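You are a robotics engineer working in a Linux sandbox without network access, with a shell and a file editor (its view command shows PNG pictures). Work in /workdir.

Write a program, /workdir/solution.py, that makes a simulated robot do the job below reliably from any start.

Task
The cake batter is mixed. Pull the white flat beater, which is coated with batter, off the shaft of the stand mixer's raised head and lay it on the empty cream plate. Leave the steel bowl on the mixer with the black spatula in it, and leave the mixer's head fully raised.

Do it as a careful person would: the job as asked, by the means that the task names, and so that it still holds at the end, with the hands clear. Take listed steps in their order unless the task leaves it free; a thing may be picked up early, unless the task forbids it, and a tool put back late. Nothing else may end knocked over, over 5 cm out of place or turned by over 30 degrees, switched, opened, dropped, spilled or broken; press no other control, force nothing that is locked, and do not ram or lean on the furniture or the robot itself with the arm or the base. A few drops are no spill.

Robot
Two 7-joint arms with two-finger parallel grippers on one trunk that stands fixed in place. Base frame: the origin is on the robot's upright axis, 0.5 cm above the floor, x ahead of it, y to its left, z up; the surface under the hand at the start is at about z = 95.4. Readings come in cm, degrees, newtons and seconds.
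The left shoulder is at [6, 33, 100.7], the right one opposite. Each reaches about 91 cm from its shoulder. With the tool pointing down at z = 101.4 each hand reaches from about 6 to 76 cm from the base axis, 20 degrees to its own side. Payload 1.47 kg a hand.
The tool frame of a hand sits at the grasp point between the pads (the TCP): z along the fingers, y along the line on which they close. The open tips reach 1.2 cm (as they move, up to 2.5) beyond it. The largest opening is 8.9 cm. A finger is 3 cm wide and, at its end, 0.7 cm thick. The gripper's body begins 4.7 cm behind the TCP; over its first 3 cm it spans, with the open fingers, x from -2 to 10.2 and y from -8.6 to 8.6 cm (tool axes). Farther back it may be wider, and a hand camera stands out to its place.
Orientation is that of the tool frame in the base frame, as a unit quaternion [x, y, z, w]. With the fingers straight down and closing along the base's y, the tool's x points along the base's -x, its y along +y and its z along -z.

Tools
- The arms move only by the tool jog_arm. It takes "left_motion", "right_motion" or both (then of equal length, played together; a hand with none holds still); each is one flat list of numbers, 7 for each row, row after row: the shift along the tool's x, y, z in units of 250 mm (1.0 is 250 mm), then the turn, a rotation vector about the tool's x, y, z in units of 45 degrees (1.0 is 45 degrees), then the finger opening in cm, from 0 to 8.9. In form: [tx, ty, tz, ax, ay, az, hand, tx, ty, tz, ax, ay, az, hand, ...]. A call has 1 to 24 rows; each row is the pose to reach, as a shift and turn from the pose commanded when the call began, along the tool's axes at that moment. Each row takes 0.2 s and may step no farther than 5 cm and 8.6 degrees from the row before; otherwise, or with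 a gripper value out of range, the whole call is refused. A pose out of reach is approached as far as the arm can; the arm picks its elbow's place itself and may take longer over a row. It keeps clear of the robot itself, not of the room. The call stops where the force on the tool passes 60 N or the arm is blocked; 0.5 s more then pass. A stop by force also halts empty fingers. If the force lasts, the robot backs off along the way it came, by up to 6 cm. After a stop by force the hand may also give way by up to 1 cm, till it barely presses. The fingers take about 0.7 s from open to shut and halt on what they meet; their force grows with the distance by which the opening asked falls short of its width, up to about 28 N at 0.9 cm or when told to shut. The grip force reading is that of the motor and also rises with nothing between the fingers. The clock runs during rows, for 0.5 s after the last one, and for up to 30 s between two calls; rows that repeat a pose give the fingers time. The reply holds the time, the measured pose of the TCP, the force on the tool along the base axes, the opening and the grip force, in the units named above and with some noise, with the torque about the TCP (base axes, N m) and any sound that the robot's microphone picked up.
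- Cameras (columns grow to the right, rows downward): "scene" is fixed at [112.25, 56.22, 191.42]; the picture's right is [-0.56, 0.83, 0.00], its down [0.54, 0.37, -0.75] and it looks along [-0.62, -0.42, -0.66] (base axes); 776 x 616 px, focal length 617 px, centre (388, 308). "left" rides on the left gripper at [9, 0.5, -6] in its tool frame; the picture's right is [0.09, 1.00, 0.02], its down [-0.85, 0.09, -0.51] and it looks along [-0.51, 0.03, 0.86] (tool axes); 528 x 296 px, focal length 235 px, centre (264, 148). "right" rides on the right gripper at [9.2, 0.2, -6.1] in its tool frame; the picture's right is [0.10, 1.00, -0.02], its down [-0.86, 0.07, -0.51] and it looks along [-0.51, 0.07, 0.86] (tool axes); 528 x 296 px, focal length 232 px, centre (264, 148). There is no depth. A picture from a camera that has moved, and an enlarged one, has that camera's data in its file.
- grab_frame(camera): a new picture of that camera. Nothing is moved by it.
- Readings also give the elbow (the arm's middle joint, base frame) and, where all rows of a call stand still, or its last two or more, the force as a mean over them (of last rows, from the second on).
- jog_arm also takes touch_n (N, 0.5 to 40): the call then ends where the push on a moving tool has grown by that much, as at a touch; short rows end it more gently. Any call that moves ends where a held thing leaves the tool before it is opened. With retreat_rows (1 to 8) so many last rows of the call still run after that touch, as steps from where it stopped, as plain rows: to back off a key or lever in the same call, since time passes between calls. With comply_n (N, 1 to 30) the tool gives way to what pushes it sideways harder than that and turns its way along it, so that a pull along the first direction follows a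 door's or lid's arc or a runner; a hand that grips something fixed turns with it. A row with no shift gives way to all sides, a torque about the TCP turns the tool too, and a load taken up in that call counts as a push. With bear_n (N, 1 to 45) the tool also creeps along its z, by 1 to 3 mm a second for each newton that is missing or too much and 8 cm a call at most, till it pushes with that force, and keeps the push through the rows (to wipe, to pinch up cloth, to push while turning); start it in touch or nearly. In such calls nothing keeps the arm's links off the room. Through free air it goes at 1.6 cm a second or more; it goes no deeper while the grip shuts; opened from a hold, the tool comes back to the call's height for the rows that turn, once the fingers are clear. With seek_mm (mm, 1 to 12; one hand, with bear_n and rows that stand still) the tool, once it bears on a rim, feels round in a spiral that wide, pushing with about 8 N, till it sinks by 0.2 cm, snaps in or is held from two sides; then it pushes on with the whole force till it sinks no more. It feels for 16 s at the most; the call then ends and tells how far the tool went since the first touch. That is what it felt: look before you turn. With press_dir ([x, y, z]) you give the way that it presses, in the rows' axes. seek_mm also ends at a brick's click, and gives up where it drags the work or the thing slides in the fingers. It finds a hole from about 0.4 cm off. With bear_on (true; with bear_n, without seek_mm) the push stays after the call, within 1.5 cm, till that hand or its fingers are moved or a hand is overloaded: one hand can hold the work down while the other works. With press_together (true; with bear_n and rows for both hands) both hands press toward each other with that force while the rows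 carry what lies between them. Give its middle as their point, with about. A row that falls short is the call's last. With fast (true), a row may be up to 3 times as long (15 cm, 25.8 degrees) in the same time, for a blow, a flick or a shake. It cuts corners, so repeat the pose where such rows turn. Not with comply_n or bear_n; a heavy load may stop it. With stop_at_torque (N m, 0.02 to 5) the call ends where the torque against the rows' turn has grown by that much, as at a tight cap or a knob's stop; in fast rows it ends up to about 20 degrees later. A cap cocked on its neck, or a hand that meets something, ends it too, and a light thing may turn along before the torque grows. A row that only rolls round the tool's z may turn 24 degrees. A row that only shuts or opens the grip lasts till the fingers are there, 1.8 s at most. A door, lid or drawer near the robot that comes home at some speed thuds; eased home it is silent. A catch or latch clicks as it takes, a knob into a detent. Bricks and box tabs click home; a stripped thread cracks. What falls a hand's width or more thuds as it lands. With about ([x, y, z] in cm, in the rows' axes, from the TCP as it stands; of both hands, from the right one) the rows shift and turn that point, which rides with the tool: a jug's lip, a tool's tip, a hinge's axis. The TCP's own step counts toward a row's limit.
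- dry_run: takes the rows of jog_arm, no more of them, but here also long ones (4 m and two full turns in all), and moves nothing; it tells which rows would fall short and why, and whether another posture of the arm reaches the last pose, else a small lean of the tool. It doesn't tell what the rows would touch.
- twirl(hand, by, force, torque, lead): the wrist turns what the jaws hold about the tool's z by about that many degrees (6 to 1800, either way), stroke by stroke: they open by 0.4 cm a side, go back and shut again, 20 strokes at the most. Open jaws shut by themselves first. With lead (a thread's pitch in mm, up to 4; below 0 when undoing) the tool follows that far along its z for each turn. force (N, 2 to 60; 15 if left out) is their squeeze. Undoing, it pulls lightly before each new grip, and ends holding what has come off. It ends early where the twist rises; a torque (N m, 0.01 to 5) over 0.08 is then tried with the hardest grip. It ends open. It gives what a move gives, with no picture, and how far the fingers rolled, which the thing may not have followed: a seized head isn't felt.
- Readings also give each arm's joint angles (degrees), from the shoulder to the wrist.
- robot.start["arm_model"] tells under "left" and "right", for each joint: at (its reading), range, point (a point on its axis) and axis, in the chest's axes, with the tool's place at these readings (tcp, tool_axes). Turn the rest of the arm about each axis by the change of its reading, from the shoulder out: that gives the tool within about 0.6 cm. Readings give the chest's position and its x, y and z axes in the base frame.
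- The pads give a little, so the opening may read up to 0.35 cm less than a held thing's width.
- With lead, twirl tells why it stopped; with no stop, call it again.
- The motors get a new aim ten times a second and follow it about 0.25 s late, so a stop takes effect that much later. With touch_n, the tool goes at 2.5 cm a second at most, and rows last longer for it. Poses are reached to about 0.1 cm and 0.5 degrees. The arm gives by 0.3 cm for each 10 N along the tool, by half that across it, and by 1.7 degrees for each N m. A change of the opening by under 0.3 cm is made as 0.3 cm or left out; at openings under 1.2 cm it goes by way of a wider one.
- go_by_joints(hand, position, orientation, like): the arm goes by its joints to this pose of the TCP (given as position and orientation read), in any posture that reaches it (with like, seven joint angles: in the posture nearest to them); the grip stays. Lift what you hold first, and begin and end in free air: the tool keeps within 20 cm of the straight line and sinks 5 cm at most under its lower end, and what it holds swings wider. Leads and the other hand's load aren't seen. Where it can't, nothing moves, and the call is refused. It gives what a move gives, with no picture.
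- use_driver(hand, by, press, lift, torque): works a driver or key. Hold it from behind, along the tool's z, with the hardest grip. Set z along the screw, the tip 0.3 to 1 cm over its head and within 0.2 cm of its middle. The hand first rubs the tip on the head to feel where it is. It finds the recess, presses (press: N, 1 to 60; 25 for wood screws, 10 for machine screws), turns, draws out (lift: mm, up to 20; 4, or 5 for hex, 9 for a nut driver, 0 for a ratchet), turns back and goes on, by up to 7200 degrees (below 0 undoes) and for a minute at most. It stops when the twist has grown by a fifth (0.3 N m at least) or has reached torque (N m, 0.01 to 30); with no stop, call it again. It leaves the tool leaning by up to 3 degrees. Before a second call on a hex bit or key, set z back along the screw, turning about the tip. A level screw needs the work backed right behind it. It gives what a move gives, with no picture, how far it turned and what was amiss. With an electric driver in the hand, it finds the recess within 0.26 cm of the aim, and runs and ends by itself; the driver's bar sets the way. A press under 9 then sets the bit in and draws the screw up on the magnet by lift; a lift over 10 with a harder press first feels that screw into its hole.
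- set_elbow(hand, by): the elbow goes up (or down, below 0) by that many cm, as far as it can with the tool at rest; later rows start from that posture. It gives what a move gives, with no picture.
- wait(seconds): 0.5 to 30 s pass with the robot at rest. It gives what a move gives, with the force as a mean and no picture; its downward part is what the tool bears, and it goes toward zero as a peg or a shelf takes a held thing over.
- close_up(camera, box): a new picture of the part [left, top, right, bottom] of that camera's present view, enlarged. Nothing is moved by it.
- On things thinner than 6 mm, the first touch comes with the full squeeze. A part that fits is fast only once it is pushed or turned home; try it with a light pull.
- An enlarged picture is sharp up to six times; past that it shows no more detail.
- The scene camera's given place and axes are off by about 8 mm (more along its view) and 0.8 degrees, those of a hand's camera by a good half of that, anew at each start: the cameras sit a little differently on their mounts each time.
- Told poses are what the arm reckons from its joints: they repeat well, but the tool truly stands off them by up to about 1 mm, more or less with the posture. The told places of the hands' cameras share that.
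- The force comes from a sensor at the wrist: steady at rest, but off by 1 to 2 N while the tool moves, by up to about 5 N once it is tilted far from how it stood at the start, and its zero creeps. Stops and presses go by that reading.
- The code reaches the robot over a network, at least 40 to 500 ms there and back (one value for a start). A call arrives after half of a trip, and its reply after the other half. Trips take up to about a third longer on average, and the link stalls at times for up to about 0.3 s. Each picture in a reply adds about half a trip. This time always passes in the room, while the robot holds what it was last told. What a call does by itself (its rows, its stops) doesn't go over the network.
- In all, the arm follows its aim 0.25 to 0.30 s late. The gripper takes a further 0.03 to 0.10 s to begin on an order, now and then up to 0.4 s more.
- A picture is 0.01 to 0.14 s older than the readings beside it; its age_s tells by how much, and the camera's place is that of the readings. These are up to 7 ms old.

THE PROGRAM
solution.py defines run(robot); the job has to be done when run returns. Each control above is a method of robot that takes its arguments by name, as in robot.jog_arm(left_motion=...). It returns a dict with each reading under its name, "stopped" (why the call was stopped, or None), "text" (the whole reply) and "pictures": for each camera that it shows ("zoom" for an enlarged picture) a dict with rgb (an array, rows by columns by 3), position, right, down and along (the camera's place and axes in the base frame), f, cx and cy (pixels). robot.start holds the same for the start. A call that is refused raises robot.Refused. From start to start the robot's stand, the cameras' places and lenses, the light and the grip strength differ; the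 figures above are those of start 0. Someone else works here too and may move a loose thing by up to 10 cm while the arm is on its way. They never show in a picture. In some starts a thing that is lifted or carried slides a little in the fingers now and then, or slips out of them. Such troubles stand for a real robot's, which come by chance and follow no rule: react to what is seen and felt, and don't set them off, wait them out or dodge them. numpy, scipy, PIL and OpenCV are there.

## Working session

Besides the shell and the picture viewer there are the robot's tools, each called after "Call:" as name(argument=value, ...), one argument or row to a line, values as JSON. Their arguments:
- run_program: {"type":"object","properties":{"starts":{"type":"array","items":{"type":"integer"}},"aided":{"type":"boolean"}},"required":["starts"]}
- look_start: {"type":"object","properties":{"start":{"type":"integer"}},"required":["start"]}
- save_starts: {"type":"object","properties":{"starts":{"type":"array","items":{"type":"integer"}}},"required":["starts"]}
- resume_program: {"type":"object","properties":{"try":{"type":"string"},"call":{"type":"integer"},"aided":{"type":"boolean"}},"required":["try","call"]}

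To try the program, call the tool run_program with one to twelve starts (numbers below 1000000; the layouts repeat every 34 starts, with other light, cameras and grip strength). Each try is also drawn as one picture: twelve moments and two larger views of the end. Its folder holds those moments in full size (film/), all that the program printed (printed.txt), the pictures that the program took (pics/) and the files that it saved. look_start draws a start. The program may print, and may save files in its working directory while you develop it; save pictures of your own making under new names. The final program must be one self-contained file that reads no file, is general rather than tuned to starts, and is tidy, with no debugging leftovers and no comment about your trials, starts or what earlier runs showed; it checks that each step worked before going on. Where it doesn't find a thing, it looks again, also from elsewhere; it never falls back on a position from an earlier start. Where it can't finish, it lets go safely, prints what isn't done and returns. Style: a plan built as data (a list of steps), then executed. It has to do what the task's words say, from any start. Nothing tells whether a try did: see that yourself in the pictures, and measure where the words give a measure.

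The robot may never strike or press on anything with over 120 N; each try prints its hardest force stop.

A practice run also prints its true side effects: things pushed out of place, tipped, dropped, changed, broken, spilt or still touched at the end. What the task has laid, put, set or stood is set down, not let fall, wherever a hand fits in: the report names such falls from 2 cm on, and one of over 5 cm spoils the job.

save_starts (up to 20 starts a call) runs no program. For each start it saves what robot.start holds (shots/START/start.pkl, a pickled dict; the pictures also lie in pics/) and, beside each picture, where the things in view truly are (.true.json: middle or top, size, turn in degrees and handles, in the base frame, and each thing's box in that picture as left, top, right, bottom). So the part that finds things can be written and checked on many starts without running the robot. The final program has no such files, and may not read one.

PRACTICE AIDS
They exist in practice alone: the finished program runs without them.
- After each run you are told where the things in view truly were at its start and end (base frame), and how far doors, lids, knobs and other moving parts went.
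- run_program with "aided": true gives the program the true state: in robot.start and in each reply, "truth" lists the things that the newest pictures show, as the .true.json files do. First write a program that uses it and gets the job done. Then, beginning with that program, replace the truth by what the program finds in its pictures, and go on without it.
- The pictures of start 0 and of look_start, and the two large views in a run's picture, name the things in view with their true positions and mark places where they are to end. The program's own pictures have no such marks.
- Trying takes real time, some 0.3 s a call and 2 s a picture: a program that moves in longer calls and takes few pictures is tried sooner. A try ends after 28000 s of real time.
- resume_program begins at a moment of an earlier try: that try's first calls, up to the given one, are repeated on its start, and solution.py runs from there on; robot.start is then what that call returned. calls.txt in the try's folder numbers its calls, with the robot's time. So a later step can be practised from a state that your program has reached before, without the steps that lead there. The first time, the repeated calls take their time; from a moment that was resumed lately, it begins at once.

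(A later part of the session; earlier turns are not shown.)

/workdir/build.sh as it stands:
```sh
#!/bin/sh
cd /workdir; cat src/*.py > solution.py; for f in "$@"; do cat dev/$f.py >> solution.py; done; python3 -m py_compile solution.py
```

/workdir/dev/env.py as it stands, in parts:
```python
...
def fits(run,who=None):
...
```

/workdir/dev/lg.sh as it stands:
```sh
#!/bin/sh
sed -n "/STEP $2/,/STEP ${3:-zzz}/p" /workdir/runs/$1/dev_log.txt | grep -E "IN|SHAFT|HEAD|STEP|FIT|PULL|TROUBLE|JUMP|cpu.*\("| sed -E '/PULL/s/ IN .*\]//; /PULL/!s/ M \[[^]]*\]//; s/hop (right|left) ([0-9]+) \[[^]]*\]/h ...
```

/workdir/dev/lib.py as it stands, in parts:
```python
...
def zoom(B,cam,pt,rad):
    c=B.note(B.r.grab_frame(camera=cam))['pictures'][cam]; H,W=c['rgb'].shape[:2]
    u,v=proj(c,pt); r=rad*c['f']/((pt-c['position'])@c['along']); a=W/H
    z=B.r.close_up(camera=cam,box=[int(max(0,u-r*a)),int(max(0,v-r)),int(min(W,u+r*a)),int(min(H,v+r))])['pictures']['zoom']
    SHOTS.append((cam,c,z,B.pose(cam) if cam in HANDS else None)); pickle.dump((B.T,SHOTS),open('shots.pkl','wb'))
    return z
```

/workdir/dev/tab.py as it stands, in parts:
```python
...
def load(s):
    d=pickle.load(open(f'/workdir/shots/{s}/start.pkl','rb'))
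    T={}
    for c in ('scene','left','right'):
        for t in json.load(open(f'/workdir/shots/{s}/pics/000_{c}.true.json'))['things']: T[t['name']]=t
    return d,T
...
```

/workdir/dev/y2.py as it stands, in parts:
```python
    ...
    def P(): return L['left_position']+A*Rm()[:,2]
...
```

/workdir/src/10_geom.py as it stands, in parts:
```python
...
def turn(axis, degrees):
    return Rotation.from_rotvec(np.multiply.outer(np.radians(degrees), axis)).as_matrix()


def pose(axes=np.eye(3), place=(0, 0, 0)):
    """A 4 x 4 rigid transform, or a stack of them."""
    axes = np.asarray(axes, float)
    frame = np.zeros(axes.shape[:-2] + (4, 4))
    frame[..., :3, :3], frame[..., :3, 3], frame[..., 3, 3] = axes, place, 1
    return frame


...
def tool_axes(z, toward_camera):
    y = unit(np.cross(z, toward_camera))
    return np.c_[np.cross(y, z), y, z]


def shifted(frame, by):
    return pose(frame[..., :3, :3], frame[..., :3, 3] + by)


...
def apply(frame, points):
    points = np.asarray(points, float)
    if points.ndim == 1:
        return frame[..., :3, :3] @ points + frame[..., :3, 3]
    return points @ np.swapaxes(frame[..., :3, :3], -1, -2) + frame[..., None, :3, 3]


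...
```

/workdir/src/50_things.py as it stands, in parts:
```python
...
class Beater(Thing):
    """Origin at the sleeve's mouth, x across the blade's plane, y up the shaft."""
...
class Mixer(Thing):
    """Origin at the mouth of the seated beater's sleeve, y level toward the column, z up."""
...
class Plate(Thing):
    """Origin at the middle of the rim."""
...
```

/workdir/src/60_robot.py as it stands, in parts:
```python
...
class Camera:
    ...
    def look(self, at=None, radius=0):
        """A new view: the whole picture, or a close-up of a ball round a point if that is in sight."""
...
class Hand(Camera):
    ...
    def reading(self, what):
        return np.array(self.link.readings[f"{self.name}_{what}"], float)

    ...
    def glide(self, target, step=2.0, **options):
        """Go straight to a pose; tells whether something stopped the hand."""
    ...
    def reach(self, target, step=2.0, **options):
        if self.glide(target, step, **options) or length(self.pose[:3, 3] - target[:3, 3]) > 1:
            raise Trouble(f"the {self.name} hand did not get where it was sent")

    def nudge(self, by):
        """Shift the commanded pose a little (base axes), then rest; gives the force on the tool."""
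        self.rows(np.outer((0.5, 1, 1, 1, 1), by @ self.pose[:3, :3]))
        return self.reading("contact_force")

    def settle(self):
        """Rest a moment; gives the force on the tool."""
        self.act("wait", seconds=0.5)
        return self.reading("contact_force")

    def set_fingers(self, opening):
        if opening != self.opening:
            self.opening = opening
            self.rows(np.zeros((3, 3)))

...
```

```bash
cd /workdir && ls runs/022_start2/pics && python3 -c "
from PIL import Image
import glob
a=Image.open(sorted(glob.glob('runs/022_start2/pics/*zoom.png'))[-1]); b=Image.open(sorted(glob.glob('runs/022_start2/pics/*left.png'))[-1])
print(a.size,b.size)
b=b.resize((1056,592))
m=Image.new('RGB',(a.width+b.width,max(a.height,b.height))); m.paste(a,(0,0)); m.paste(b,(a.width,0)); m.save('pics/w1.png')"
```

```text
073_scene.json
073_scene.png
074_zoom.json
074_zoom.png
075_left.json
075_left.png
(776, 616) (528, 296)
```

View /workdir/pics/w1.png

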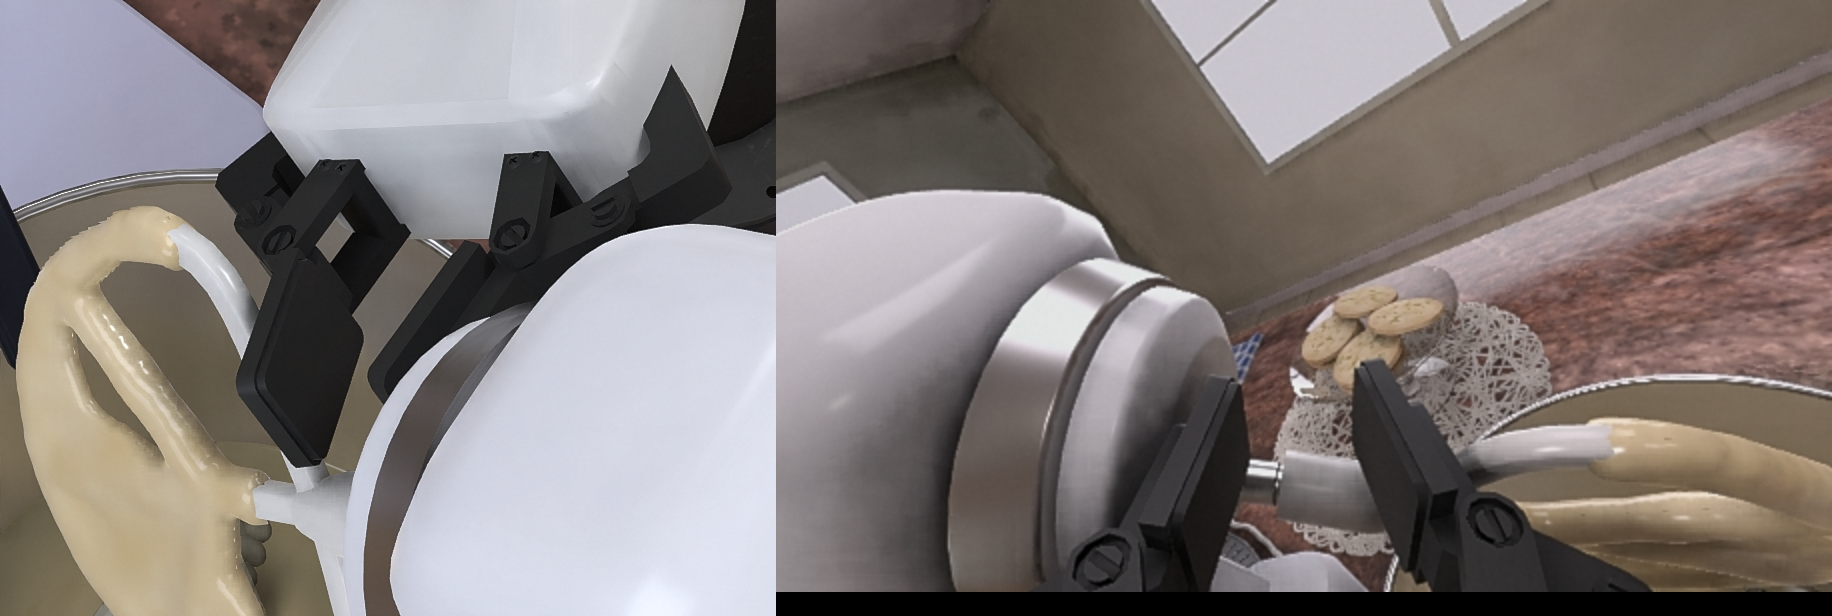

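```bash
cd /workdir && cat > dev/y3.py <<'EOF'
import numpy as np
from scipy.spatial.transform import Rotation
np.set_printoptions(precision=2, suppress=True)
def run(robot):
    o=robot.grab_frame(camera='scene'); s=robot.start
    T={t['name']:t for t in o['truth']}
    u=-np.array(T['mixer gear hub']['axis']); u*=np.sign(u[2])/np.linalg.norm(u)
    X=np.cross(u,[0,0,1]); X/=np.linalg.norm(X); H=np.c_[X,u,np.cross(X,u)]
    p=o['pictures']['scene']; P=np.array(s['left_position'])-p['position']
    c=np.array([p['cx'],p['cy']])+p['f']*np.array([P@p['right'],P@p['down']])/(P@p['along'])
    L=dict(s); F0=np.array([-.9,-1.2,-.7]); c0=np.array([76.1,27.4,126.0])
    def Rm(): return Rotation.from_quat(L['left_orientation']).as_matrix()
    def go(d,g,n=(.5,1,1)):
        o=robot.jog_arm(left_motion=[float(x) for f in n for x in (*(f*np.array(d)@Rm()/25),0,0,0,g)]); L.update(o)
        T.update({t['name']:t for t in L['truth']}); b=T['flat beater']
        print('%.2f'%g,L['left_gripper_width'],L['left_grip_force'],((L['left_contact_force']-F0)@H).round(1),T['mixer head']['now'],'%.0f'%(T['mixer gear hub']['now']*2.4),(b['centre']-c0)@H,b['yaw'],b['tilt'],[x for x in L['text'].split('\n') if 'heard' in x])
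    for g in np.arange(5.04,6.5,.35):
        go(((L['left_contact_force']-F0)@u/28-0.1)*u,g)
        if 'pop' in L['text']: break
    robot.close_up(camera='scene',box=[int(c[0]-70),int(c[1]-55),int(c[0]+70),int(c[1]+55)])
    robot.grab_frame(camera='left')
    go([0,0,0],3);go([0,0,0],3)
    robot.grab_frame(camera='left')
EOF
cp dev/y3.py solution.py
```

```text
(no output)
```

Call:
resume_program(
  try="021_start2",
  call=59,
  aided=true,
)

```text
start 2: the program ran to its end; ended at 85 s after 11 calls; force stops 0; side effects: the hand isn't clear of beater; picture: runs/023_start2/film.png
truly, at the start (base frame, cm): flat beater middle [76.1, 27.4, 126.0], turned 50.0 degrees; cream side plate middle [80.6, -9.0, 98.3], turned 51.0 degrees; vanilla bottle cap middle [54.9, -62.6, 114.7], turned 176.0 degrees; vanilla bottle middle [54.9, -62.6, 105.6], turned 176.0 degrees; wire whisk middle [66.1, -34.0, 98.8], turned 114.0 degrees
truly, at the end (base frame, cm): flat beater middle [76.4, 27.9, 125.3], turned 63.0 degrees; cream side plate middle [80.6, -9.0, 98.3], turned 51.0 degrees; beater shaft middle [76.0, 34.3, 130.5], turned to -8.1 degrees (shut 0.0, open 360.0); mixer gear hub middle [75.9, 35.3, 133.0], turned to -3.4 degrees (shut 0.0, open 360.0); mixer head middle [75.6, 46.2, 129.3], turned to 57.0 degrees (shut 0.0, open 57.0); mixer speed dial middle [83.0, 47.1, 131.1], turned to 0.0 degrees (shut 0.0, open 180.0); rubber spatula middle [73.4, 19.6, 113.5], turned -109.0 degrees; steel mixing bowl middle [76.1, 26.0, 108.6], turned 84.0 degrees; stand mixer middle [75.8, 35.8, 108.3], turned 92.0 degrees; wire whisk middle [66.1, -34.0, 98.8], turned 114.0 degrees; plastic chopping board middle [72.7, -14.5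, 96.7], turned 85.0 degrees; vanilla bottle cap middle [54.9, -62.6, 114.7], turned 176.0 degrees; glass mixing bowl middle [90.4, -50.2, 101.4], turned 25.0 degrees
truly, parts that move: beater shaft turns from 0 (shut) to 360 (open) degrees: -5.3 at the start, -8.1 to -5.3 on the way, -8.1 at the end; mixer gear hub turns from 0 (shut) to 360 (open) degrees: -2.2 at the start, -3.4 to -2.2 on the way, -3.4 at the end; mixer head turns from 0 (shut) to 57 (open) degrees: 57 at the start, 57 to 57 on the way, 57 at the end; mixer speed dial turns from 0 (shut) to 180 (open) degrees: 0 at the start, 0 to 0 on the way, 0 at the end
5.04 4.8 0.0 [ 4.1  0.4 -1. ] 57.0 -6 [ 0.31  0.04 -0.86] 61.0 130 []
5.39 5.15 0.1 [ 4.4  1.2 -0.5] 57.0 -6 [ 0.31  0.04 -0.86] 61.0 130 []
5.74 5.6 0.0 [ 3.3  1.1 -0.6] 57.0 -6 [ 0.31  0.04 -0.86] 61.0 130 []
6.09 6.08 0.0 [ 0.7  1.8 -1.5] 57.0 -7 [ 0.31  0.04 -0.86] 62.0 130 []
6.44 6.53 0.0 [ 0.5  2.4 -1.1] 57.0 -8 [ 0.31  0.12 -0.91] 63.0 131 []
3.00 3.01 0.1 [0.  0.1 0.1] 57.0 -8 [ 0.31  0.04 -0.86] 63.0 130 []
3.00 3.01 0.0 [0.  0.2 0.1] 57.0 -8 [ 0.31  0.04 -0.86] 63.0 130 []
```

```bash
cd /workdir && cat > dev/last.py <<'EOF'
import sys,glob
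from PIL import Image
d=sorted(glob.glob('/workdir/runs/'+sys.argv[1]+'*'))[-1]; n=int(sys.argv[2]); H=int(sys.argv[3]) if len(sys.argv)>3 else 380
fs=[f for f in sorted(glob.glob(d+'/pics/*.png')) if 'scene' not in f or len(sys.argv)>4][-n:]
ims=[Image.open(f).convert('RGB') for f in fs]; ims=[i.resize((i.width*H//i.height,H)) for i in ims]
rows=[[]]
for i in ims:
    if sum(j.width for j in rows[-1])+i.width>1900: rows.append([])
    rows[-1].append(i)
m=Image.new('RGB',(max(sum(j.width for j in r) for r in rows),H*len(rows)))
for y,r in enumerate(rows):
    x=0
    for i in r: m.paste(i,(x,y*H)); x+=i.width
m.save('/workdir/pics/w1.png'); print([f.split('/')[-1] for f in fs])
EOF
python3 dev/last.py 023 3
```

```text
['081_zoom.png', '082_left.png', '086_left.png']
```

View /workdir/pics/w1.png

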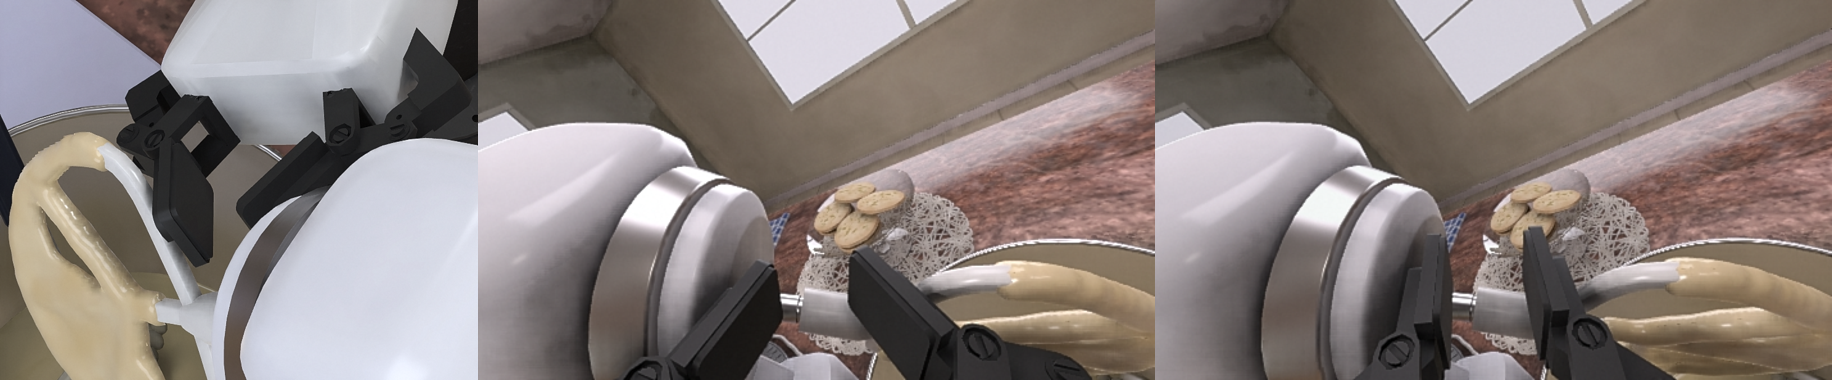

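```bash
cd /workdir && grep -h "FIT measure_beater" runs/01[5-9]*/dev_log.txt runs/02*/dev_log.txt | head -30; cat > dev/res.py <<'EOF'


import pickle, glob
np.set_printoptions(precision=2, suppress=True, linewidth=200)
def resumed(robot, run, start):
    now = robot.start
    class R:
        pass
    r = R(); r.start = pickle.load(open(f'/workdir/shots/{start}/start.pkl', 'rb'))
    job = Job(r); job.link.robot = robot; job.link.readings.update(now)
    F = pickle.load(open(f'/workdir/runs/{run}/fits.pkl', 'rb'))
    F = [f for f in F if f['readings']['t'] <= now['t']]
    last = lambda who: [f for f in F if f['who'] == who][-1]['result'][:2]
    job.mixer = Mixer(*last('find_mixer')); job.head = job.mixer.head; job.plate = Plate(*last('spot_plate'))
    job.beater = Beater(*last('measure_beater'))
    return job
EOF
cat > dev/y4.py <<'EOF'
def run(robot):
    job = resumed(robot, '021_start2', 2); h = job.left; H = job.head.frame[:3, :3]; s = job.mixer.scale
    O = job.beater.at(0, -1.5, 0) + 1.5 * s * H[:, 1]
    T = {}; c0 = np.array([76.1, 27.4, 126.0]); F0 = h.settle()
    def show(tag=''):
        L = job.link.readings; T.update({t['name']: t for t in L['truth']}); b = T['flat beater']
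        print(tag, (apply(h.pose, 2.45 * Z) - O) @ H, '%.2f' % h.opening, L['left_gripper_width'], L['left_grip_force'], ((L['left_contact_force'] - F0) @ H).round(1), T.get('mixer head', {}).get('now'), '%.0f' % (T['mixer gear hub']['now'] * 2.4), (b['centre'] - c0) @ H, b['yaw'], [x for x in L['text'].split('\n') if 'heard' in x])
    axes = H @ tool_axes(turn(Z, 6) @ X, Z)
    def tip(x, u, w): return pose(axes, O + H @ (x, u, w) - 2.45 * axes[:, 2])
    h.set_fingers(0)
    h.reach(tip(-4.6, 0.3, -2.6), 1); h.settle(); show('pre'); F0 = h.settle()
    print(h.glide(tip(-1.8, 0.3, -2.6), .3, touch_n=3)); show('in')
    print(h.glide(tip(-1.8, 1.6, -2.6), .08, touch_n=2)); show('hub')
    h.nudge(-0.08 * H[:, 1]); show()
    h.look(); job.scene.look(O, 7)
    print(h.glide(shifted(h.pose, 2.3 * H[:, 0]), .15, touch_n=3)); show('through')
    h.look(); job.scene.look(O, 7)
    print(h.glide(shifted(h.pose, 1.2 * H[:, 2]), .08, touch_n=2)); show('shaft')
    h.look()
    for g in (0.35, 0.7, 1.05):
        h.set_fingers(g); show()
        if 'pop' in job.link.readings['text']: break
        h.nudge((h.reading('contact_force') - F0) @ H[:, 1] / 28 * H[:, 1]); show()
        if 'pop' in job.link.readings['text']: break
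    h.look()
EOF
./build.sh res y4
```

```text
  FIT measure_beater [0.56 0.  ] [0.26 0.31 0.2 ] tilt -0.0 yaw 0.9
  FIT measure_beater [0.49] [-0.64 -0.09  0.64] tilt -0.0 yaw -0.8
  FIT measure_beater [0.47 0.45] [-0.32  0.    0.36] tilt -0.0 yaw -0.0
  FIT measure_beater [0.76 0.68] [-0.79  0.16  0.41] tilt -2.0 yaw -0.1
  FIT measure_beater [0.61] [-0.33  0.23  0.76] tilt -0.0 yaw -1.2
  FIT measure_beater [0.6  0.45] [-0.18  0.2   0.59] tilt -0.0 yaw -0.7
  FIT measure_beater [0.47] [-0.08  0.1   0.15] tilt 0.6 yaw 0.2
  FIT measure_beater [0.47 0.49] [-0.17  0.04  0.2 ] tilt 0.3 yaw -0.7
```

Call:
resume_program(
  try="021_start2",
  call=45,
  aided=true,
)

```text
start 2: the program ran to its end; ended at 80 s after 24 calls; force stops 0; side effects: mixer planet is still touched; picture: runs/024_start2/film.png
truly, at the start (base frame, cm): flat beater middle [76.1, 27.4, 126.0], turned 50.0 degrees; cream side plate middle [80.6, -9.0, 98.3], turned 51.0 degrees; vanilla bottle cap middle [54.9, -62.6, 114.7], turned 176.0 degrees; vanilla bottle middle [54.9, -62.6, 105.6], turned 176.0 degrees; wire whisk middle [66.1, -34.0, 98.8], turned 114.0 degrees
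truly, at the end (base frame, cm): flat beater middle [76.1, 27.4, 126.0], turned 50.0 degrees; cream side plate middle [80.6, -9.0, 98.3], turned 51.0 degrees; beater shaft middle [75.9, 34.3, 130.5], turned to 0.0 degrees (shut 0.0, open 360.0); mixer gear hub middle [75.9, 35.3, 133.0], turned to 0.0 degrees (shut 0.0, open 360.0); mixer head middle [75.6, 46.2, 129.3], turned to 57.0 degrees (shut 0.0, open 57.0); mixer speed dial middle [83.0, 47.1, 131.1], turned to 0.0 degrees (shut 0.0, open 180.0); rubber spatula middle [73.4, 19.6, 113.5], turned -109.0 degrees; steel mixing bowl middle [76.1, 26.0, 108.6], turned 84.0 degrees; stand mixer middle [75.8, 35.9, 108.3], turned 92.0 degrees; wire whisk middle [66.1, -34.0, 98.8], turned 114.0 degrees; plastic chopping board middle [72.7, -14.5, 96.7], turned 85.0 degrees; vanilla bottle cap middle [54.9, -62.6, 114.7], turned 176.0 degrees; striped dish cloth middle [61.6, 59.8, 96.4], its own corners [[68.2, 51.5, 96.2], [68.3, 52.1, 96.4], [68.0, 52.2, 96.5], [67.5, 51.8, 96.7]], 26% lying open; pistachio cookie middle [109.6, 45.8, 109.0], turned -136.0 degrees; glass mixing bowl middle [90.4, -50.2, 101.4], turned 25.0 degrees
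truly, parts that move: mixer gear hub turns from 0 (shut) to 360 (open) degrees: 0 at the start, 0 to 0 on the way, 0 at the end; mixer head turns from 0 (shut) to 57 (open) degrees: 57 at the start, 57 to 57 on the way, 57 at the end; mixer speed dial turns from 0 (shut) to 180 (open) degrees: 0 at the start, 0 to 0 on the way, 0 at the end; beater shaft turns from 0 (shut) to 360 (open) degrees: 0 at the start, 0 to 0 on the way, 0 at the end
pre [-4.59  0.28 -2.6 ] 0.00 0.0 16.5 [-0.2 -0.  -0.1] 57.0 0 [0. 0. 0.] 50.0 []
False
in [-1.76  0.26 -2.56] 0.00 0.0 16.3 [-0.1 -0.   0.1] 57.0 0 [0. 0. 0.] 50.0 []
True
hub [-1.84  1.43 -2.62] 0.00 0.0 16.3 [-0.1 -1.7 -0.4] 57.0 -0 [0. 0. 0.] 50.0 []
 [-1.85  1.43 -2.62] 0.00 0.0 16.2 [-0.2 -1.2 -0.5] 57.0 0 [0. 0. 0.] 50.0 []
True
through [-1.52  1.25 -2.61] 0.00 0.0 16.1 [ 0.2 -0.8 -0.1] 57.0 0 [0. 0. 0.] 50.0 []
True
shaft [-1.57  1.3  -2.6 ] 0.00 0.0 16.1 [-0.  -0.9 -1. ] 57.0 0 [0. 0. 0.] 50.0 []
 [-1.57  1.32 -2.6 ] 0.35 0.35 0.0 [-0.9 -1.8 -0.8] 57.0 0 [0. 0. 0.] 50.0 []
 [-1.57  1.27 -2.6 ] 0.35 0.35 0.0 [-0.2 -1.7 -0.7] 57.0 0 [0. 0. 0.] 50.0 []
 [-1.57  1.23 -2.62] 0.70 0.77 0.1 [-0.2 -1.8 -0.4] 57.0 0 [0. 0. 0.] 50.0 []
 [-1.57  1.22 -2.61] 0.70 0.77 0.0 [-0.2 -1.8 -0.5] 57.0 0 [0. 0. 0.] 50.0 []
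 [-1.57  1.15 -2.62] 1.05 1.02 0.1 [-0.1 -1.9 -0.3] 57.0 0 [0. 0. 0.] 50.0 []
 [-1.58  1.1  -2.63] 1.05 1.02 0.1 [-0.5 -1.6 -0.5] 57.0 0 [0. 0. 0.] 50.0 []
```

```bash
cd /workdir && python3 dev/last.py 024 6 450
```

```text
['066_left.png', '068_zoom.png', '070_left.png', '072_zoom.png', '074_left.png', '082_left.png']
```

View /workdir/pics/w1.png

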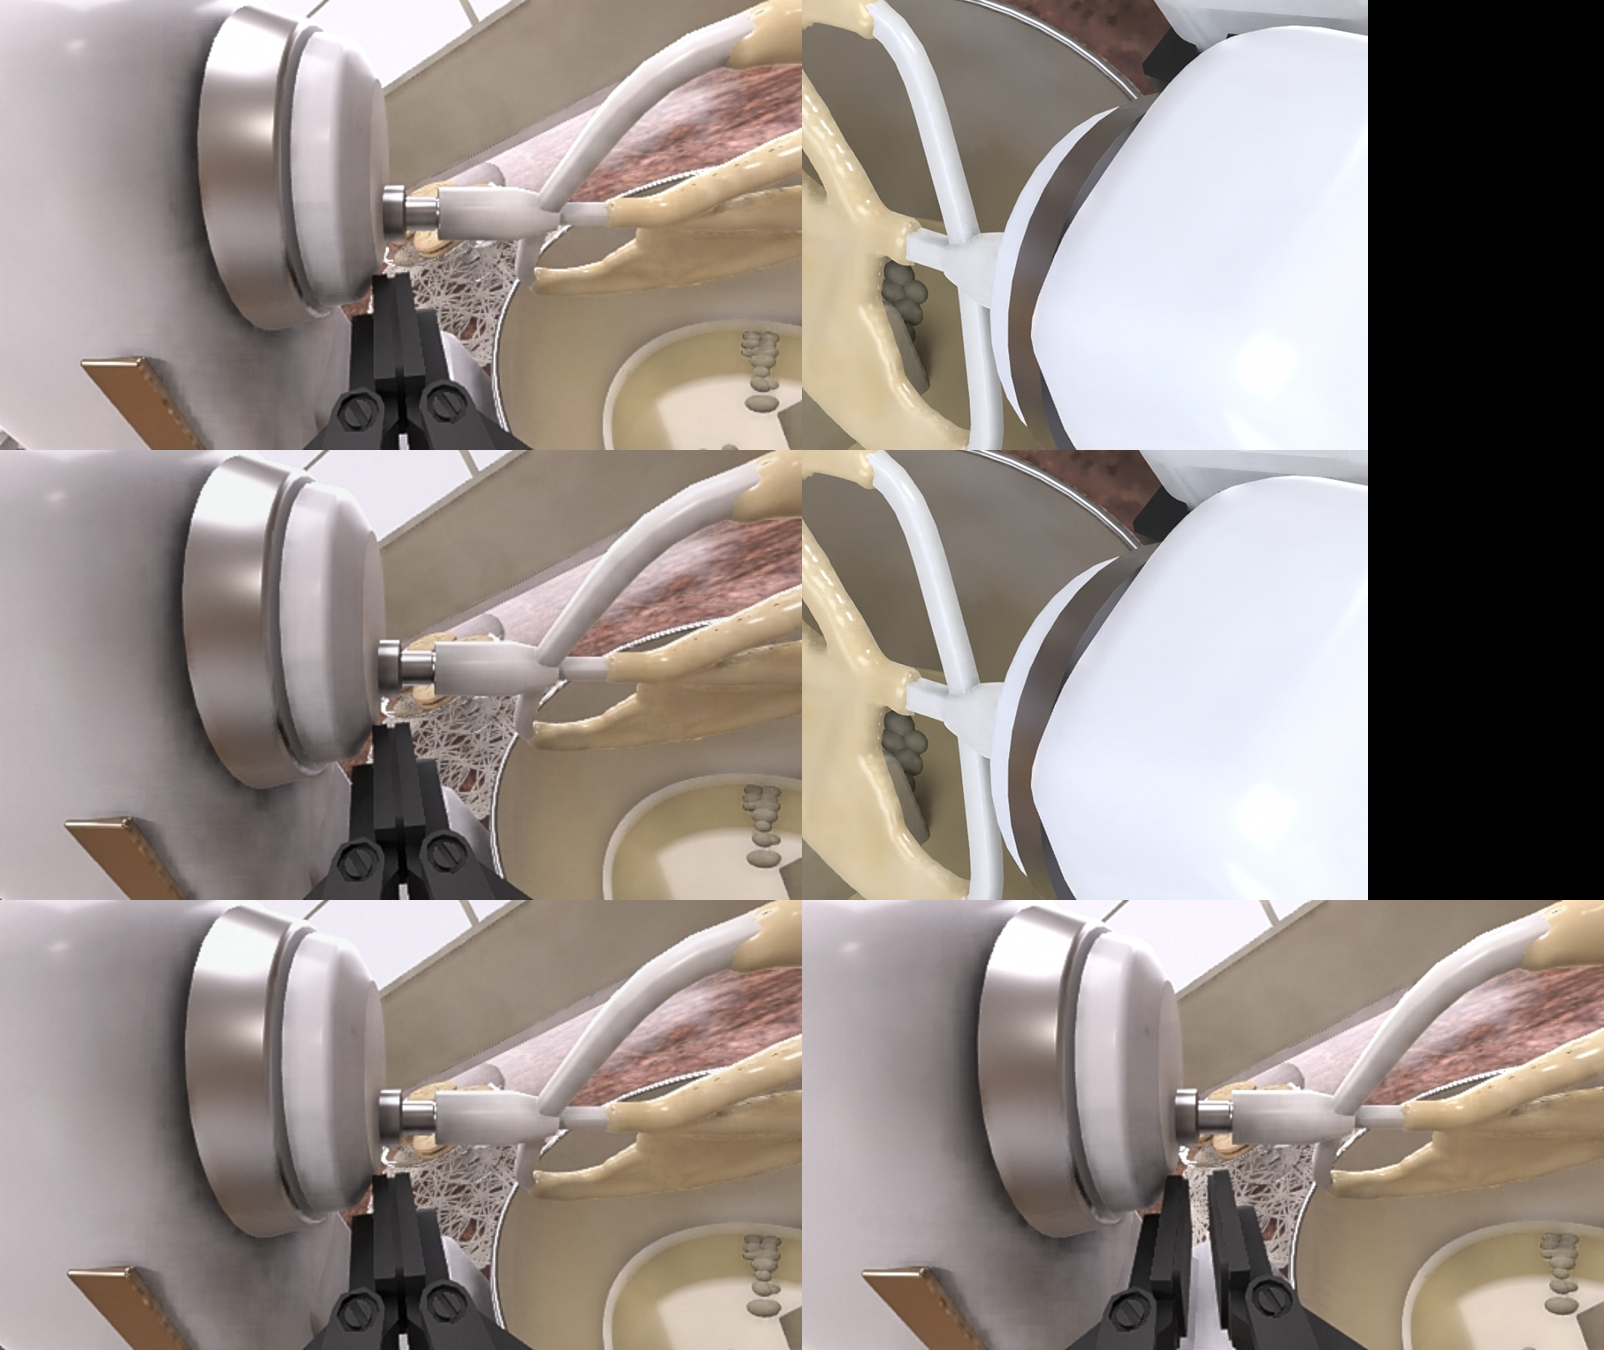

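```bash
cd /workdir && ls runs | tail -30 | tr '\n' ' '; for d in runs/018* runs/019* runs/020*; do echo; echo == $d; cat $d/printed.txt | cut -c1-150| head -30; done; dev/lg.sh 021_start15 "pull the" "let go"; dev/lg.sh 021_start2 "pull the" "let go"
```

```text
003_start10 005_start0 006_start10 007_start10 008_start10 009_start10 010_start10 011_start0 012_start0 013_start1 013_start3 013_start4 013_start5 013_start6 013_start7 014_start3 015_start1 015_start10 015_start8 016_start1 016_start10 017_start2 018_start2 019_start2 020_start2 021_start15 021_start2 022_start2 023_start2 024_start2 
== runs/018_start2
Traceback (most recent call last):
  File "solution.py", line 7, in run
    u=-np.array(T['beater shaft']['axis']); u/=np.linalg.norm(u)
                ~^^^^^^^^^^^^^^^^
KeyError: 'beater shaft'

== runs/019_start2
[0.25, 0.5, 0.5, 0.5] [ 0.01 -0.01 -0.01] [-1.1, 3.4, 3.1] 1.95 57.0 0.0 [ 1.17 -5.   -3.56] None False
[4, 4, 4] [ 0.17 -3.   -3.37] [-4.9, 5.4, -2.8] 2.18 40.6 -2.4 [ 1.21 -4.41 -4.3 ] None False

== runs/020_start2
 -8.8 [0. 0. 0.] [-0.4  0.4  0. ] M -0.01 2.05 57.0 0 -6.8 
 -10.0 [-0.  0.  0.] [ 1.4  2.3 -0.3] M -0.08 2.05 57.0 0 -6.7 
 -11.2 [-0.01  0.01  0.  ] [-0.1  2.5 -0.7] M -0.12 2.05 57.0 -0 -6.8 
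 -12.3 [-0.01  0.02  0.01] [2.6 3.7 0.1] M -0.14 1.98 57.0 -0 -6.7 
 -13.5 [-0.01  0.01  0.  ] [3.1 4.  0.2] M -0.15 1.98 57.0 0 -6.7 
 -15.0 [-0.02  0.01  0.01] [ 0.9  4.6 -0.4] M -0.17 1.98 57.0 -0 -6.8 
 -16.2 [-0.02  0.02  0.01] [ 0.1  3.4 -0.2] M -0.20 1.98 57.0 0 -6.8 
 -17.6 [-0.02  0.01  0.03] [-1.8  4.3 -0.5] M -0.21 1.98 57.0 0 -6.7 
 -18.7 [-0.02  0.    0.02] [-1.7  4.1 -0.7] M -0.21 1.98 57.0 -0 -6.7 
 -19.9 [-0.02  0.    0.03] [0.4 3.9 0.1] M -0.24 1.98 57.0 -0 -6.8 
 -21.1 [0.01 0.04 0.01] [0.5 3.7 0.1] M -0.36 1.98 57.0 -0 -6.8 
 -22.3 [0.02 0.05 0.02] [-1.1  4.4 -0.6] M -0.37 1.98 57.0 -0 -6.7 
 -22.5 [0.02 0.04 0.02] [ 0.2  3.  -0.4] M -1.02 1.98 57.0 -0 -6.8 
 -22.9 [0.01 0.02 0.02] [2.3 3.2 0.7] M -1.63 1.98 57.0 0 -6.8 
 -23.3 [0.   0.01 0.03] [ 0.1  3.4 -0.1] M -2.10 1.98 57.0 1 -6.8 
 -24.3 [-0.06 -0.05  0.05] [-0.3  3.5 -0.2] M -2.32 1.98 57.0 2 -6.8 
 -25.3 [-0.12 -0.13  0.06] [-4.9  1.9 -0.8] M -2.53 1.98 57.0 3 -6.9 
back -25.4 [-0.13 -0.14  0.07] [-2.7  4.   0.6] M -1.68 1.98 57.0 2 -6.9 
open -28.3 [ 0.03 -0.6   0.03] [-1.4 -2.1  0.4] M -0.13 2.5 57.0 2 -6.9 
open -28.3 [ 0.03 -0.59  0.02] [-1.4 -2.1  0.5] M -0.14 2.5 57.0 2 -6.9 
STEP pull the beater off t 84.9
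    67 PULL d [0. 0. 0.] F [3.6 2.1 2.2] M [0.09 0.04 0.07] w 1.98
    68 PULL d [ 0.   -0.01 -0.01] F [3.6 4.4 1.7] M [0.09 0.04 0.07] w 1.98
    69 PULL d [ 0.   -0.01 -0.01] F [2.1 4.7 2. ] M [0.11 0.09 0.14] w 1.98 SHAFT 0.5
    70 PULL d [ 0.   -0.01 -0.01] F [3.3 6.5 1.3] M [0.11 0.05 0.11] w 1.98 SHAFT 0.6
    71 PULL d [-0.01 -0.02 -0.01] F [5.5 9.2 1.2] M [0.1  0.05 0.12] w 1.98 SHAFT 0.7
    72 PULL d [-0.   -0.02 -0.01] F [2.2 9.  0.8] M [0.09 0.07 0.14] w 1.98
    73 PULL d [-0.   -0.02 -0.01] F [ 3.1 10.8  0.3] M [0.09 0.06 0.14] w 1.98
    74 PULL d [-0.   -0.03 -0.01] F [ 5.  13.6  0.6] M [0.09 0.07 0.16] w 1.98 SHAFT 1.1
    75 PULL d [-0.01 -0.05 -0.02] F [ 4.4 14.5  0.9] M [0.11 0.07 0.17] w 1.98
    76 PULL d [-0.   -0.14 -0.01] F [ 1.7 13.7  0.7] M [0.09 0.1  0.16] w 1.98 SHAFT 1.2
    77 PULL d [-0.01 -0.29 -0.03] F [ 1.6 13.8  0.6] M [0.1  0.1  0.17] w 1.98
    78 PULL d [ 0.59 -1.79  0.06] F [-0.1 -0.   0.1] M [0.05 0.15 0.07] w 1.98 SHAFT -25.4 heard: pop
    79 PULL d [ 0.6  -3.01  0.01] F [ 0.1 -0.   0.1] M [0.06 0.16 0.09] w 1.98
STEP let go of the head t 107.5
STEP pull the beater off t 105.2
    82 PULL d [0. 0. 0.] F [ 0.2  2.3 -1.5] M [-0.   -0.04  0.06] w 1.95
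    83 PULL d [ 0.01 -0.01 -0.01] F [-2.8  3.9 -2.4] M [-0.   -0.03  0.07] w 1.95 SHAFT -5.6
    84 PULL d [ 0.01 -0.01 -0.01] F [ 0.2  4.8 -1.4] M [-0.   -0.02  0.07] w 1.95
    85 PULL d [ 0.01 -0.05 -0.02] F [-1.4  6.  -1.6] M [ 0.02 -0.    0.12] w 1.95 HEAD 56.9 SHAFT -5.3
    86 PULL d [ 0.01 -0.06 -0.01] F [-0.7  7.  -2. ] M [ 0.01 -0.04  0.09] w 1.95
    87 PULL d [ 0.01 -0.1  -0.02] F [-1.8  8.1 -2. ] M [ 0.04 -0.03  0.1 ] w 1.95 HEAD 56.7
    88 PULL d [ 0.01 -0.1  -0.02] F [-1.3  6.  -1.6] M [ 0.02 -0.01  0.13] w 1.95
    89 PULL d [-0.   -0.1  -0.02] F [ 0.5  5.3 -1. ] M [ 0.08 -0.02  0.13] w 1.95
  TROUBLE the beater did not come off
    90 PULL d [ 0.02 -0.12 -0.  ] F [0.  0.1 0.1] M [ 0.07 -0.06  0.12] w 3.01 HEAD 57.0
    91 PULL d [-5.   -0.22  2.59] F [ 0.   0.3 -0.2] M [ 0.07 -0.08  0.1 ] w 3.01
    92 PULL d [-11.95   1.7    5.24] F [-0.1  0.  -0.4] M [ 0.07 -0.09  0.16] w 3.01
```

```bash
cd /workdir && tail -28 runs/020_start2/calls.txt | tr '\n' ';'; grep -E "cpu.*\(" runs/017_start2/dev_log.txt; cat > dev/y2.py <<'EOF'
import numpy as np
from scipy.spatial.transform import Rotation
np.set_printoptions(precision=2, suppress=True)
def run(robot):
    o=robot.grab_frame(camera='scene'); s=robot.start
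    T={t['name']:t for t in o['truth']}
    u=-np.array(T['mixer gear hub']['axis']); u*=np.sign(u[2])/np.linalg.norm(u)
    X=np.cross(u,[0,0,1]); X/=np.linalg.norm(X); H=np.c_[X,u,np.cross(X,u)]
    L=dict(s); A=1.3; c0=np.array([76.1,27.4,126.0])
    def zoom(cam,r):
        p=robot.grab_frame(camera=cam)['pictures'][cam]; Q=P()-3*X+2*u-p['position']
        c=np.array([p['cx'],p['cy']])+p['f']*np.array([Q@p['right'],Q@p['down']])/(Q@p['along'])
        robot.close_up(camera=cam,box=[int(c[0]-1.3*r),int(c[1]-r),int(c[0]+1.3*r),int(c[1]+r)])
    def Rm(): return Rotation.from_quat(L['left_orientation']).as_matrix()
    def P(): return L['left_position']+A*Rm()[:,2]
    def go(d,ry=0,g=0,**k):
        o=robot.jog_arm(left_motion=[float(x) for f in (.5,1,1,1,1) for x in (*(f*np.array(d)@Rm()/25),0,f*ry/45,0,g)],about=[0,0,A],**k); L.update(o)
    go([0,0,0],0,3); go(0.65*u-0.7*Rm()[:,2],4,3); go([0,0,0],0,2.4); go([0,0,0],9,2.4); F0=np.array(L['left_contact_force']); M0=np.array(L['left_moment']);  p0=P()
    def show(tag=''):
        T.update({t['name']:t for t in L['truth']})
        print(tag,'%.1f'%np.degrees(np.arcsin(Rm()[:,2]@u)),(P()-p0)@H,((L['left_contact_force']-F0)@H).round(1),'M %.2f'%((L['left_moment']-M0)@Rm()[:,1]),L['left_gripper_width'],T['mixer head']['now'],'%.0f'%(T['mixer gear hub']['now']*2.4),((np.array(T['flat beater']['centre'])-c0)@H).round(1),'POP'*('pop' in L['text']))
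    for k in range(12):
        go([0,0,0],1,2.4); show('o')
        if np.linalg.norm(L['left_contact_force']-F0)>5: break
    print((L['left_contact_force']-F0)@Rm(),(L['left_moment']-M0)@Rm(),Rm().T@H)
    zoom('scene',70)
    go([0,0,0],-1,2.4); go([0,0,0],0,0)
    show()
    for k in range(16):
        F=(L['left_contact_force']-F0)@H; d=(P()-p0)@H
        if d[1]<-0.9 or 'pop' in L['text']: break
        go(H@[-0.5*d[0],(F[1]-4)/20,F[2]/30],1.3); show()
    zoom('scene',70)
EOF
cp dev/y2.py solution.py
```

```text
48 49.7 s grab_frame;49 53.1 s jog_arm;50 54.2 s wait;51 55.9 s jog_arm;52 56.0 s grab_frame;53 58.0 s jog_arm;54 59.6 s jog_arm;55 61.5 s jog_arm;56 63.2 s jog_arm;57 64.9 s jog_arm;58 66.5 s jog_arm;59 68.2 s jog_arm;60 69.9 s jog_arm;61 71.5 s jog_arm;62 73.2 s jog_arm;63 74.9 s jog_arm;64 76.5 s jog_arm;65 78.2 s jog_arm;66 79.9 s jog_arm;67 81.5 s jog_arm;68 83.2 s jog_arm;69 84.9 s jog_arm;70 86.5 s jog_arm;71 88.2 s jog_arm;72 88.3 s grab_frame;73 90.1 s jog_arm;74 91.7 s jog_arm;75 93.4 s jog_arm;  cpu 0.1 (42, -6, 1.5)
  cpu 1.6 (42, -6, 1.5)
```

Call:
resume_program(
  try="017_start2",
  call=51,
  aided=true,
)

```text
start 2: the program ran to its end; ended at 108 s after 35 calls; force stops 0; side effects: mixer planet was changed; mixer head is still touched; beater is still touched; picture: runs/025_start2/film.png
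truly, at the start (base frame, cm): flat beater middle [76.1, 27.4, 126.0], turned 50.0 degrees; cream side plate middle [80.6, -9.0, 98.3], turned 51.0 degrees; vanilla bottle cap middle [54.9, -62.6, 114.7], turned 176.0 degrees; vanilla bottle middle [54.9, -62.6, 105.6], turned 176.0 degrees; wire whisk middle [66.1, -34.0, 98.8], turned 114.0 degrees
truly, at the end (base frame, cm): flat beater middle [75.1, 26.6, 126.5], turned 63.0 degrees; cream side plate middle [80.6, -9.0, 98.3], turned 51.0 degrees; beater shaft middle [76.6, 34.4, 131.1], turned to 72.1 degrees (shut 0.0, open 360.0); mixer gear hub middle [77.5, 35.6, 133.4], turned to 30.1 degrees (shut 0.0, open 360.0); mixer head middle [77.0, 46.4, 129.7], turned to 57.0 degrees (shut 0.0, open 57.0); mixer speed dial middle [84.5, 47.4, 131.2], turned to 0.0 degrees (shut 0.0, open 180.0); rubber spatula middle [74.5, 20.2, 113.8], turned -105.0 degrees; steel mixing bowl middle [76.7, 26.1, 109.1], turned 84.0 degrees; stand mixer middle [76.3, 35.9, 108.7], turned 92.0 degrees; plastic chopping board middle [72.7, -14.5, 96.7], turned 85.0 degrees; wire whisk middle [66.1, -34.0, 98.8], turned 114.0 degrees; pistachio cookie middle [109.6, 45.8, 109.0], turned -136.0 degrees
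truly, parts that move: beater shaft turns from 0 (shut) to 360 (open) degrees: 0.1 at the start, -0.9 to 72.1 on the way, 72.1 at the end; mixer gear hub turns from 0 (shut) to 360 (open) degrees: 0 at the start, -0.4 to 30.1 on the way, 30.1 at the end; mixer head turns from 0 (shut) to 57 (open) degrees: 57 at the start, 57 to 57 on the way, 57 at the end; mixer speed dial turns from 0 (shut) to 180 (open) degrees: 0 at the start, 0 to 0 on the way, 0 at the end
o -19.0 [-0.02 -0.03  0.01] [-0.  -0.2  0. ] M -0.04 2.4 57.0 0 [ 0.   0.  -0.4] 
o -20.0 [-0.02 -0.02  0.  ] [-0.1  0.1  0.1] M -0.01 2.4 57.0 0 [ 0.   0.  -0.4] 
o -20.8 [-0.03 -0.06 -0.  ] [0.  0.1 0.1] M -0.02 2.4 57.0 0 [ 0.   0.  -0.4] 
o -21.8 [-0.05 -0.03  0.01] [0.  0.1 0. ] M 0.01 2.4 57.0 0 [ 0.   0.  -0.4] 
o -22.9 [ 0.02 -0.05  0.03] [-0.7 -0.7  0.8] M -0.07 2.43 57.0 0 [ 0.   0.  -0.4] 
o -23.7 [-0.02 -0.12  0.  ] [-1.6 -1.7  0.1] M -0.10 2.4 57.0 0 [ 0.   0.1 -0.4] 
o -24.8 [-0.07 -0.17  0.03] [-2.3 -3.   0.8] M -0.16 2.4 57.0 0 [ 0.   0.1 -0.4] 
o -25.8 [-0.12 -0.25  0.09] [-4.8 -3.8  0.4] M -0.24 2.4 57.0 1 [ 0.   0.1 -0.4] 
[ 5.45  0.83 -2.61] [ 0.03 -0.24  0.09] [[-0.42 -0.9   0.11]
 [-0.26  0.   -0.97]
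 [ 0.87 -0.44 -0.23]]
 -24.7 [-0.09 -0.18 -0.02] [-4.4 -2.3  1.5] M -0.18 2.05 57.0 -1 [ 0.1  0.1 -0.4] 
 -24.8 [-0.1  -0.18 -0.02] [-3.8 -0.9  0.6] M -0.76 2.05 57.0 -1 [ 0.1  0.1 -0.4] 
 -25.6 [-0.13 -0.22  0.  ] [-5.3 -0.   0.1] M -1.16 1.98 57.0 -0 [ 0.   0.1 -0.3] 
 -26.1 [-0.12 -0.26  0.05] [-7.3  0.2  0.1] M -1.57 1.98 57.0 0 [-0.1  0.  -0.1] 
 -27.0 [-0.18 -0.32  0.06] [-12.7   1.2  -0.5] M -1.75 1.98 57.0 0 [-0.5  0.  -0. ] 
 -27.4 [-0.22 -0.34  0.05] [-14.8   1.5  -0.6] M -1.86 1.98 57.0 1 [-0.6 -0.1  0. ] 
 -27.9 [-0.24 -0.37  0.06] [-21.7   1.5  -0.8] M -2.55 1.98 57.0 1 [-0.6 -0.1  0. ] 
 -28.5 [-0.26 -0.4   0.08] [-23.4   1.7  -1. ] M -2.94 1.98 57.0 1 [-0.7 -0.1  0. ] 
 -30.4 [-0.17 -0.44  0.14] [-26.3   2.3  -1.3] M -2.62 1.98 57.0 1 [-0.5 -0.1  0.2] 
 -30.8 [-0.07 -0.41  0.17] [-25.2   2.   -0.9] M -3.12 1.98 57.0 1 [-0.5 -0.1  0.2] 
 -33.2 [-0.11 -0.61  0.21] [-27.3   2.2  -0.8] M -2.43 1.98 57.0 -1 [-0.4 -0.4  0.3] 
 -33.4 [-0.02 -0.58  0.22] [-26.1   1.4  -0.6] M -2.95 1.98 57.0 -1 [-0.3 -0.4  0.4] 
 -33.7 [ 0.02 -0.57  0.22] [-24.7   1.6  -0.7] M -3.46 1.98 57.0 0 [-0.3 -0.3  0.3] 
 -35.7 [ 0.03 -0.6   0.33] [-26.    2.7   0.1] M -3.02 1.98 57.0 24 [-0.5 -0.3  0.4] 
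 -37.0 [-0.04 -0.64  0.4 ] [-26.6   3.4   0.9] M -3.03 1.98 57.0 39 [-0.7 -0.4  0.5] 
 -38.2 [ 0.02 -0.65  0.51] [-26.2   4.    1.9] M -3.05 1.98 57.0 52 [-0.8 -0.4  0.6] 
 -39.9 [ 0.   -0.72  0.65] [-26.3   3.8   2.7] M -2.84 1.98 57.0 72 [-1.  -0.4  0.8] POP
```

```bash
cd /workdir && python3 dev/last.py 025 2 500
```

```text
['080_zoom.png', '104_zoom.png']
```

View /workdir/pics/w1.png

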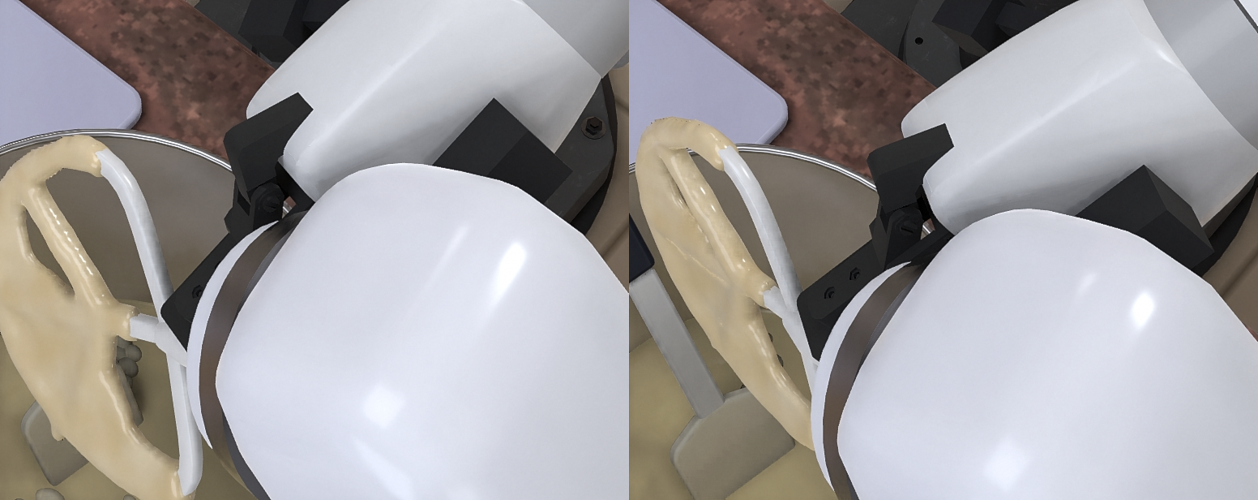

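```bash
cd /workdir && for d in runs/01[2-6]*; do echo "$d: $(grep PULL $d/dev_log.txt | sed -E 's/.*PULL d \[ *([-0-9.]+) +([-0-9.]+) +([-0-9.]+) *\] F \[ *([-0-9.]+) +([-0-9.]+) +([-0-9.]+) *\](.*(pop))?.*/\2:\5\8/' | tail -7 | tr '\n' ' ')"; done; cat runs/00[5-9]*/printed.txt runs/010*/printed.txt | cut -c1-170 | grep -B8 -A3 -i pop | head -60
```

```text
runs/012_start0: 
runs/013_start1: 
runs/013_start3: 
runs/013_start4: 
runs/013_start5: 
runs/013_start6: 
runs/013_start7: 
runs/014_start3: 
runs/015_start1: 
runs/015_start10: 
runs/015_start8: 
runs/016_start1: -0.03:9.4 -0.03:11.6 -0.13:12.4 -0.23:12.6 -0.29:12.8 -1.66:0.2pop -3.01:0.2 
runs/016_start10: -0.05:12.5 -0.05:15. -0.06:16.4 -0.06:17.8 -0.27:14.3 -1.68:-0.2pop -3.02:-0.1 
go right 2 10 [ 52.  12. -19. 106. -30. -36. -22.] cpu 0.1 0.9 0.4 0.6 0.3 0.6 0.1 1.7 4.5 3.1 0.8 
in r [63.41, 25.01, 129.48] F [-0.6, 0.2, 0.2] M [-0.01, 0.0, -0.06] w 4.99 0.2
shut r [63.42, 24.94, 129.55] F [0.2, -0.7, 1.0] M [0.19, -0.04, -0.07] w 2.0 20.9
 l [61.23, 31.41, 145.04] F [12.8, -9.7, 15.7] M [0.09, -0.42, -0.43] w 0.0 14.8
([-1.91, 11.58, 9.84], [10.1, -1.9, 20.0]) ([-1.1, -2.56, 0.53], [3.2, 5.4, 2.1]) 2.0
([-1.91, 11.59, 9.85], [9.7, -2.0, 20.2]) ([-1.11, -2.56, 0.52], [8.7, 12.6, 0.9]) 2.0
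([-1.91, 11.59, 9.85], [10.0, -2.0, 20.2]) ([-1.3, -2.85, 0.46], [5.2, 12.3, -0.0]) 2.0
([-1.91, 11.59, 9.85], [10.8, -1.7, 20.0]) ([-1.36, -3.53, 0.42], [-1.9, 5.2, 0.3]) 2.0
([-1.91, 11.59, 9.85], [9.9, -1.8, 19.7]) ([-1.05, -4.27, 0.45], [-0.3, -0.1, -0.3]) 2.0 heard: pop
([-1.91, 11.59, 9.85], [9.8, -1.7, 19.6]) ([-1.09, -4.54, 0.47], [-0.3, 0.3, -0.6]) 2.0
([-1.93, 11.6, 9.85], [9.8, -1.7, 19.7]) ([-1.11, -4.89, 0.47], [-0.3, -0.1, -0.6]) 2.0
([-1.93, 11.6, 9.85], [9.7, -1.5, 19.7]) ([-1.14, -5.26, 0.41], [-0.3, 0.1, -0.4]) 2.0
```

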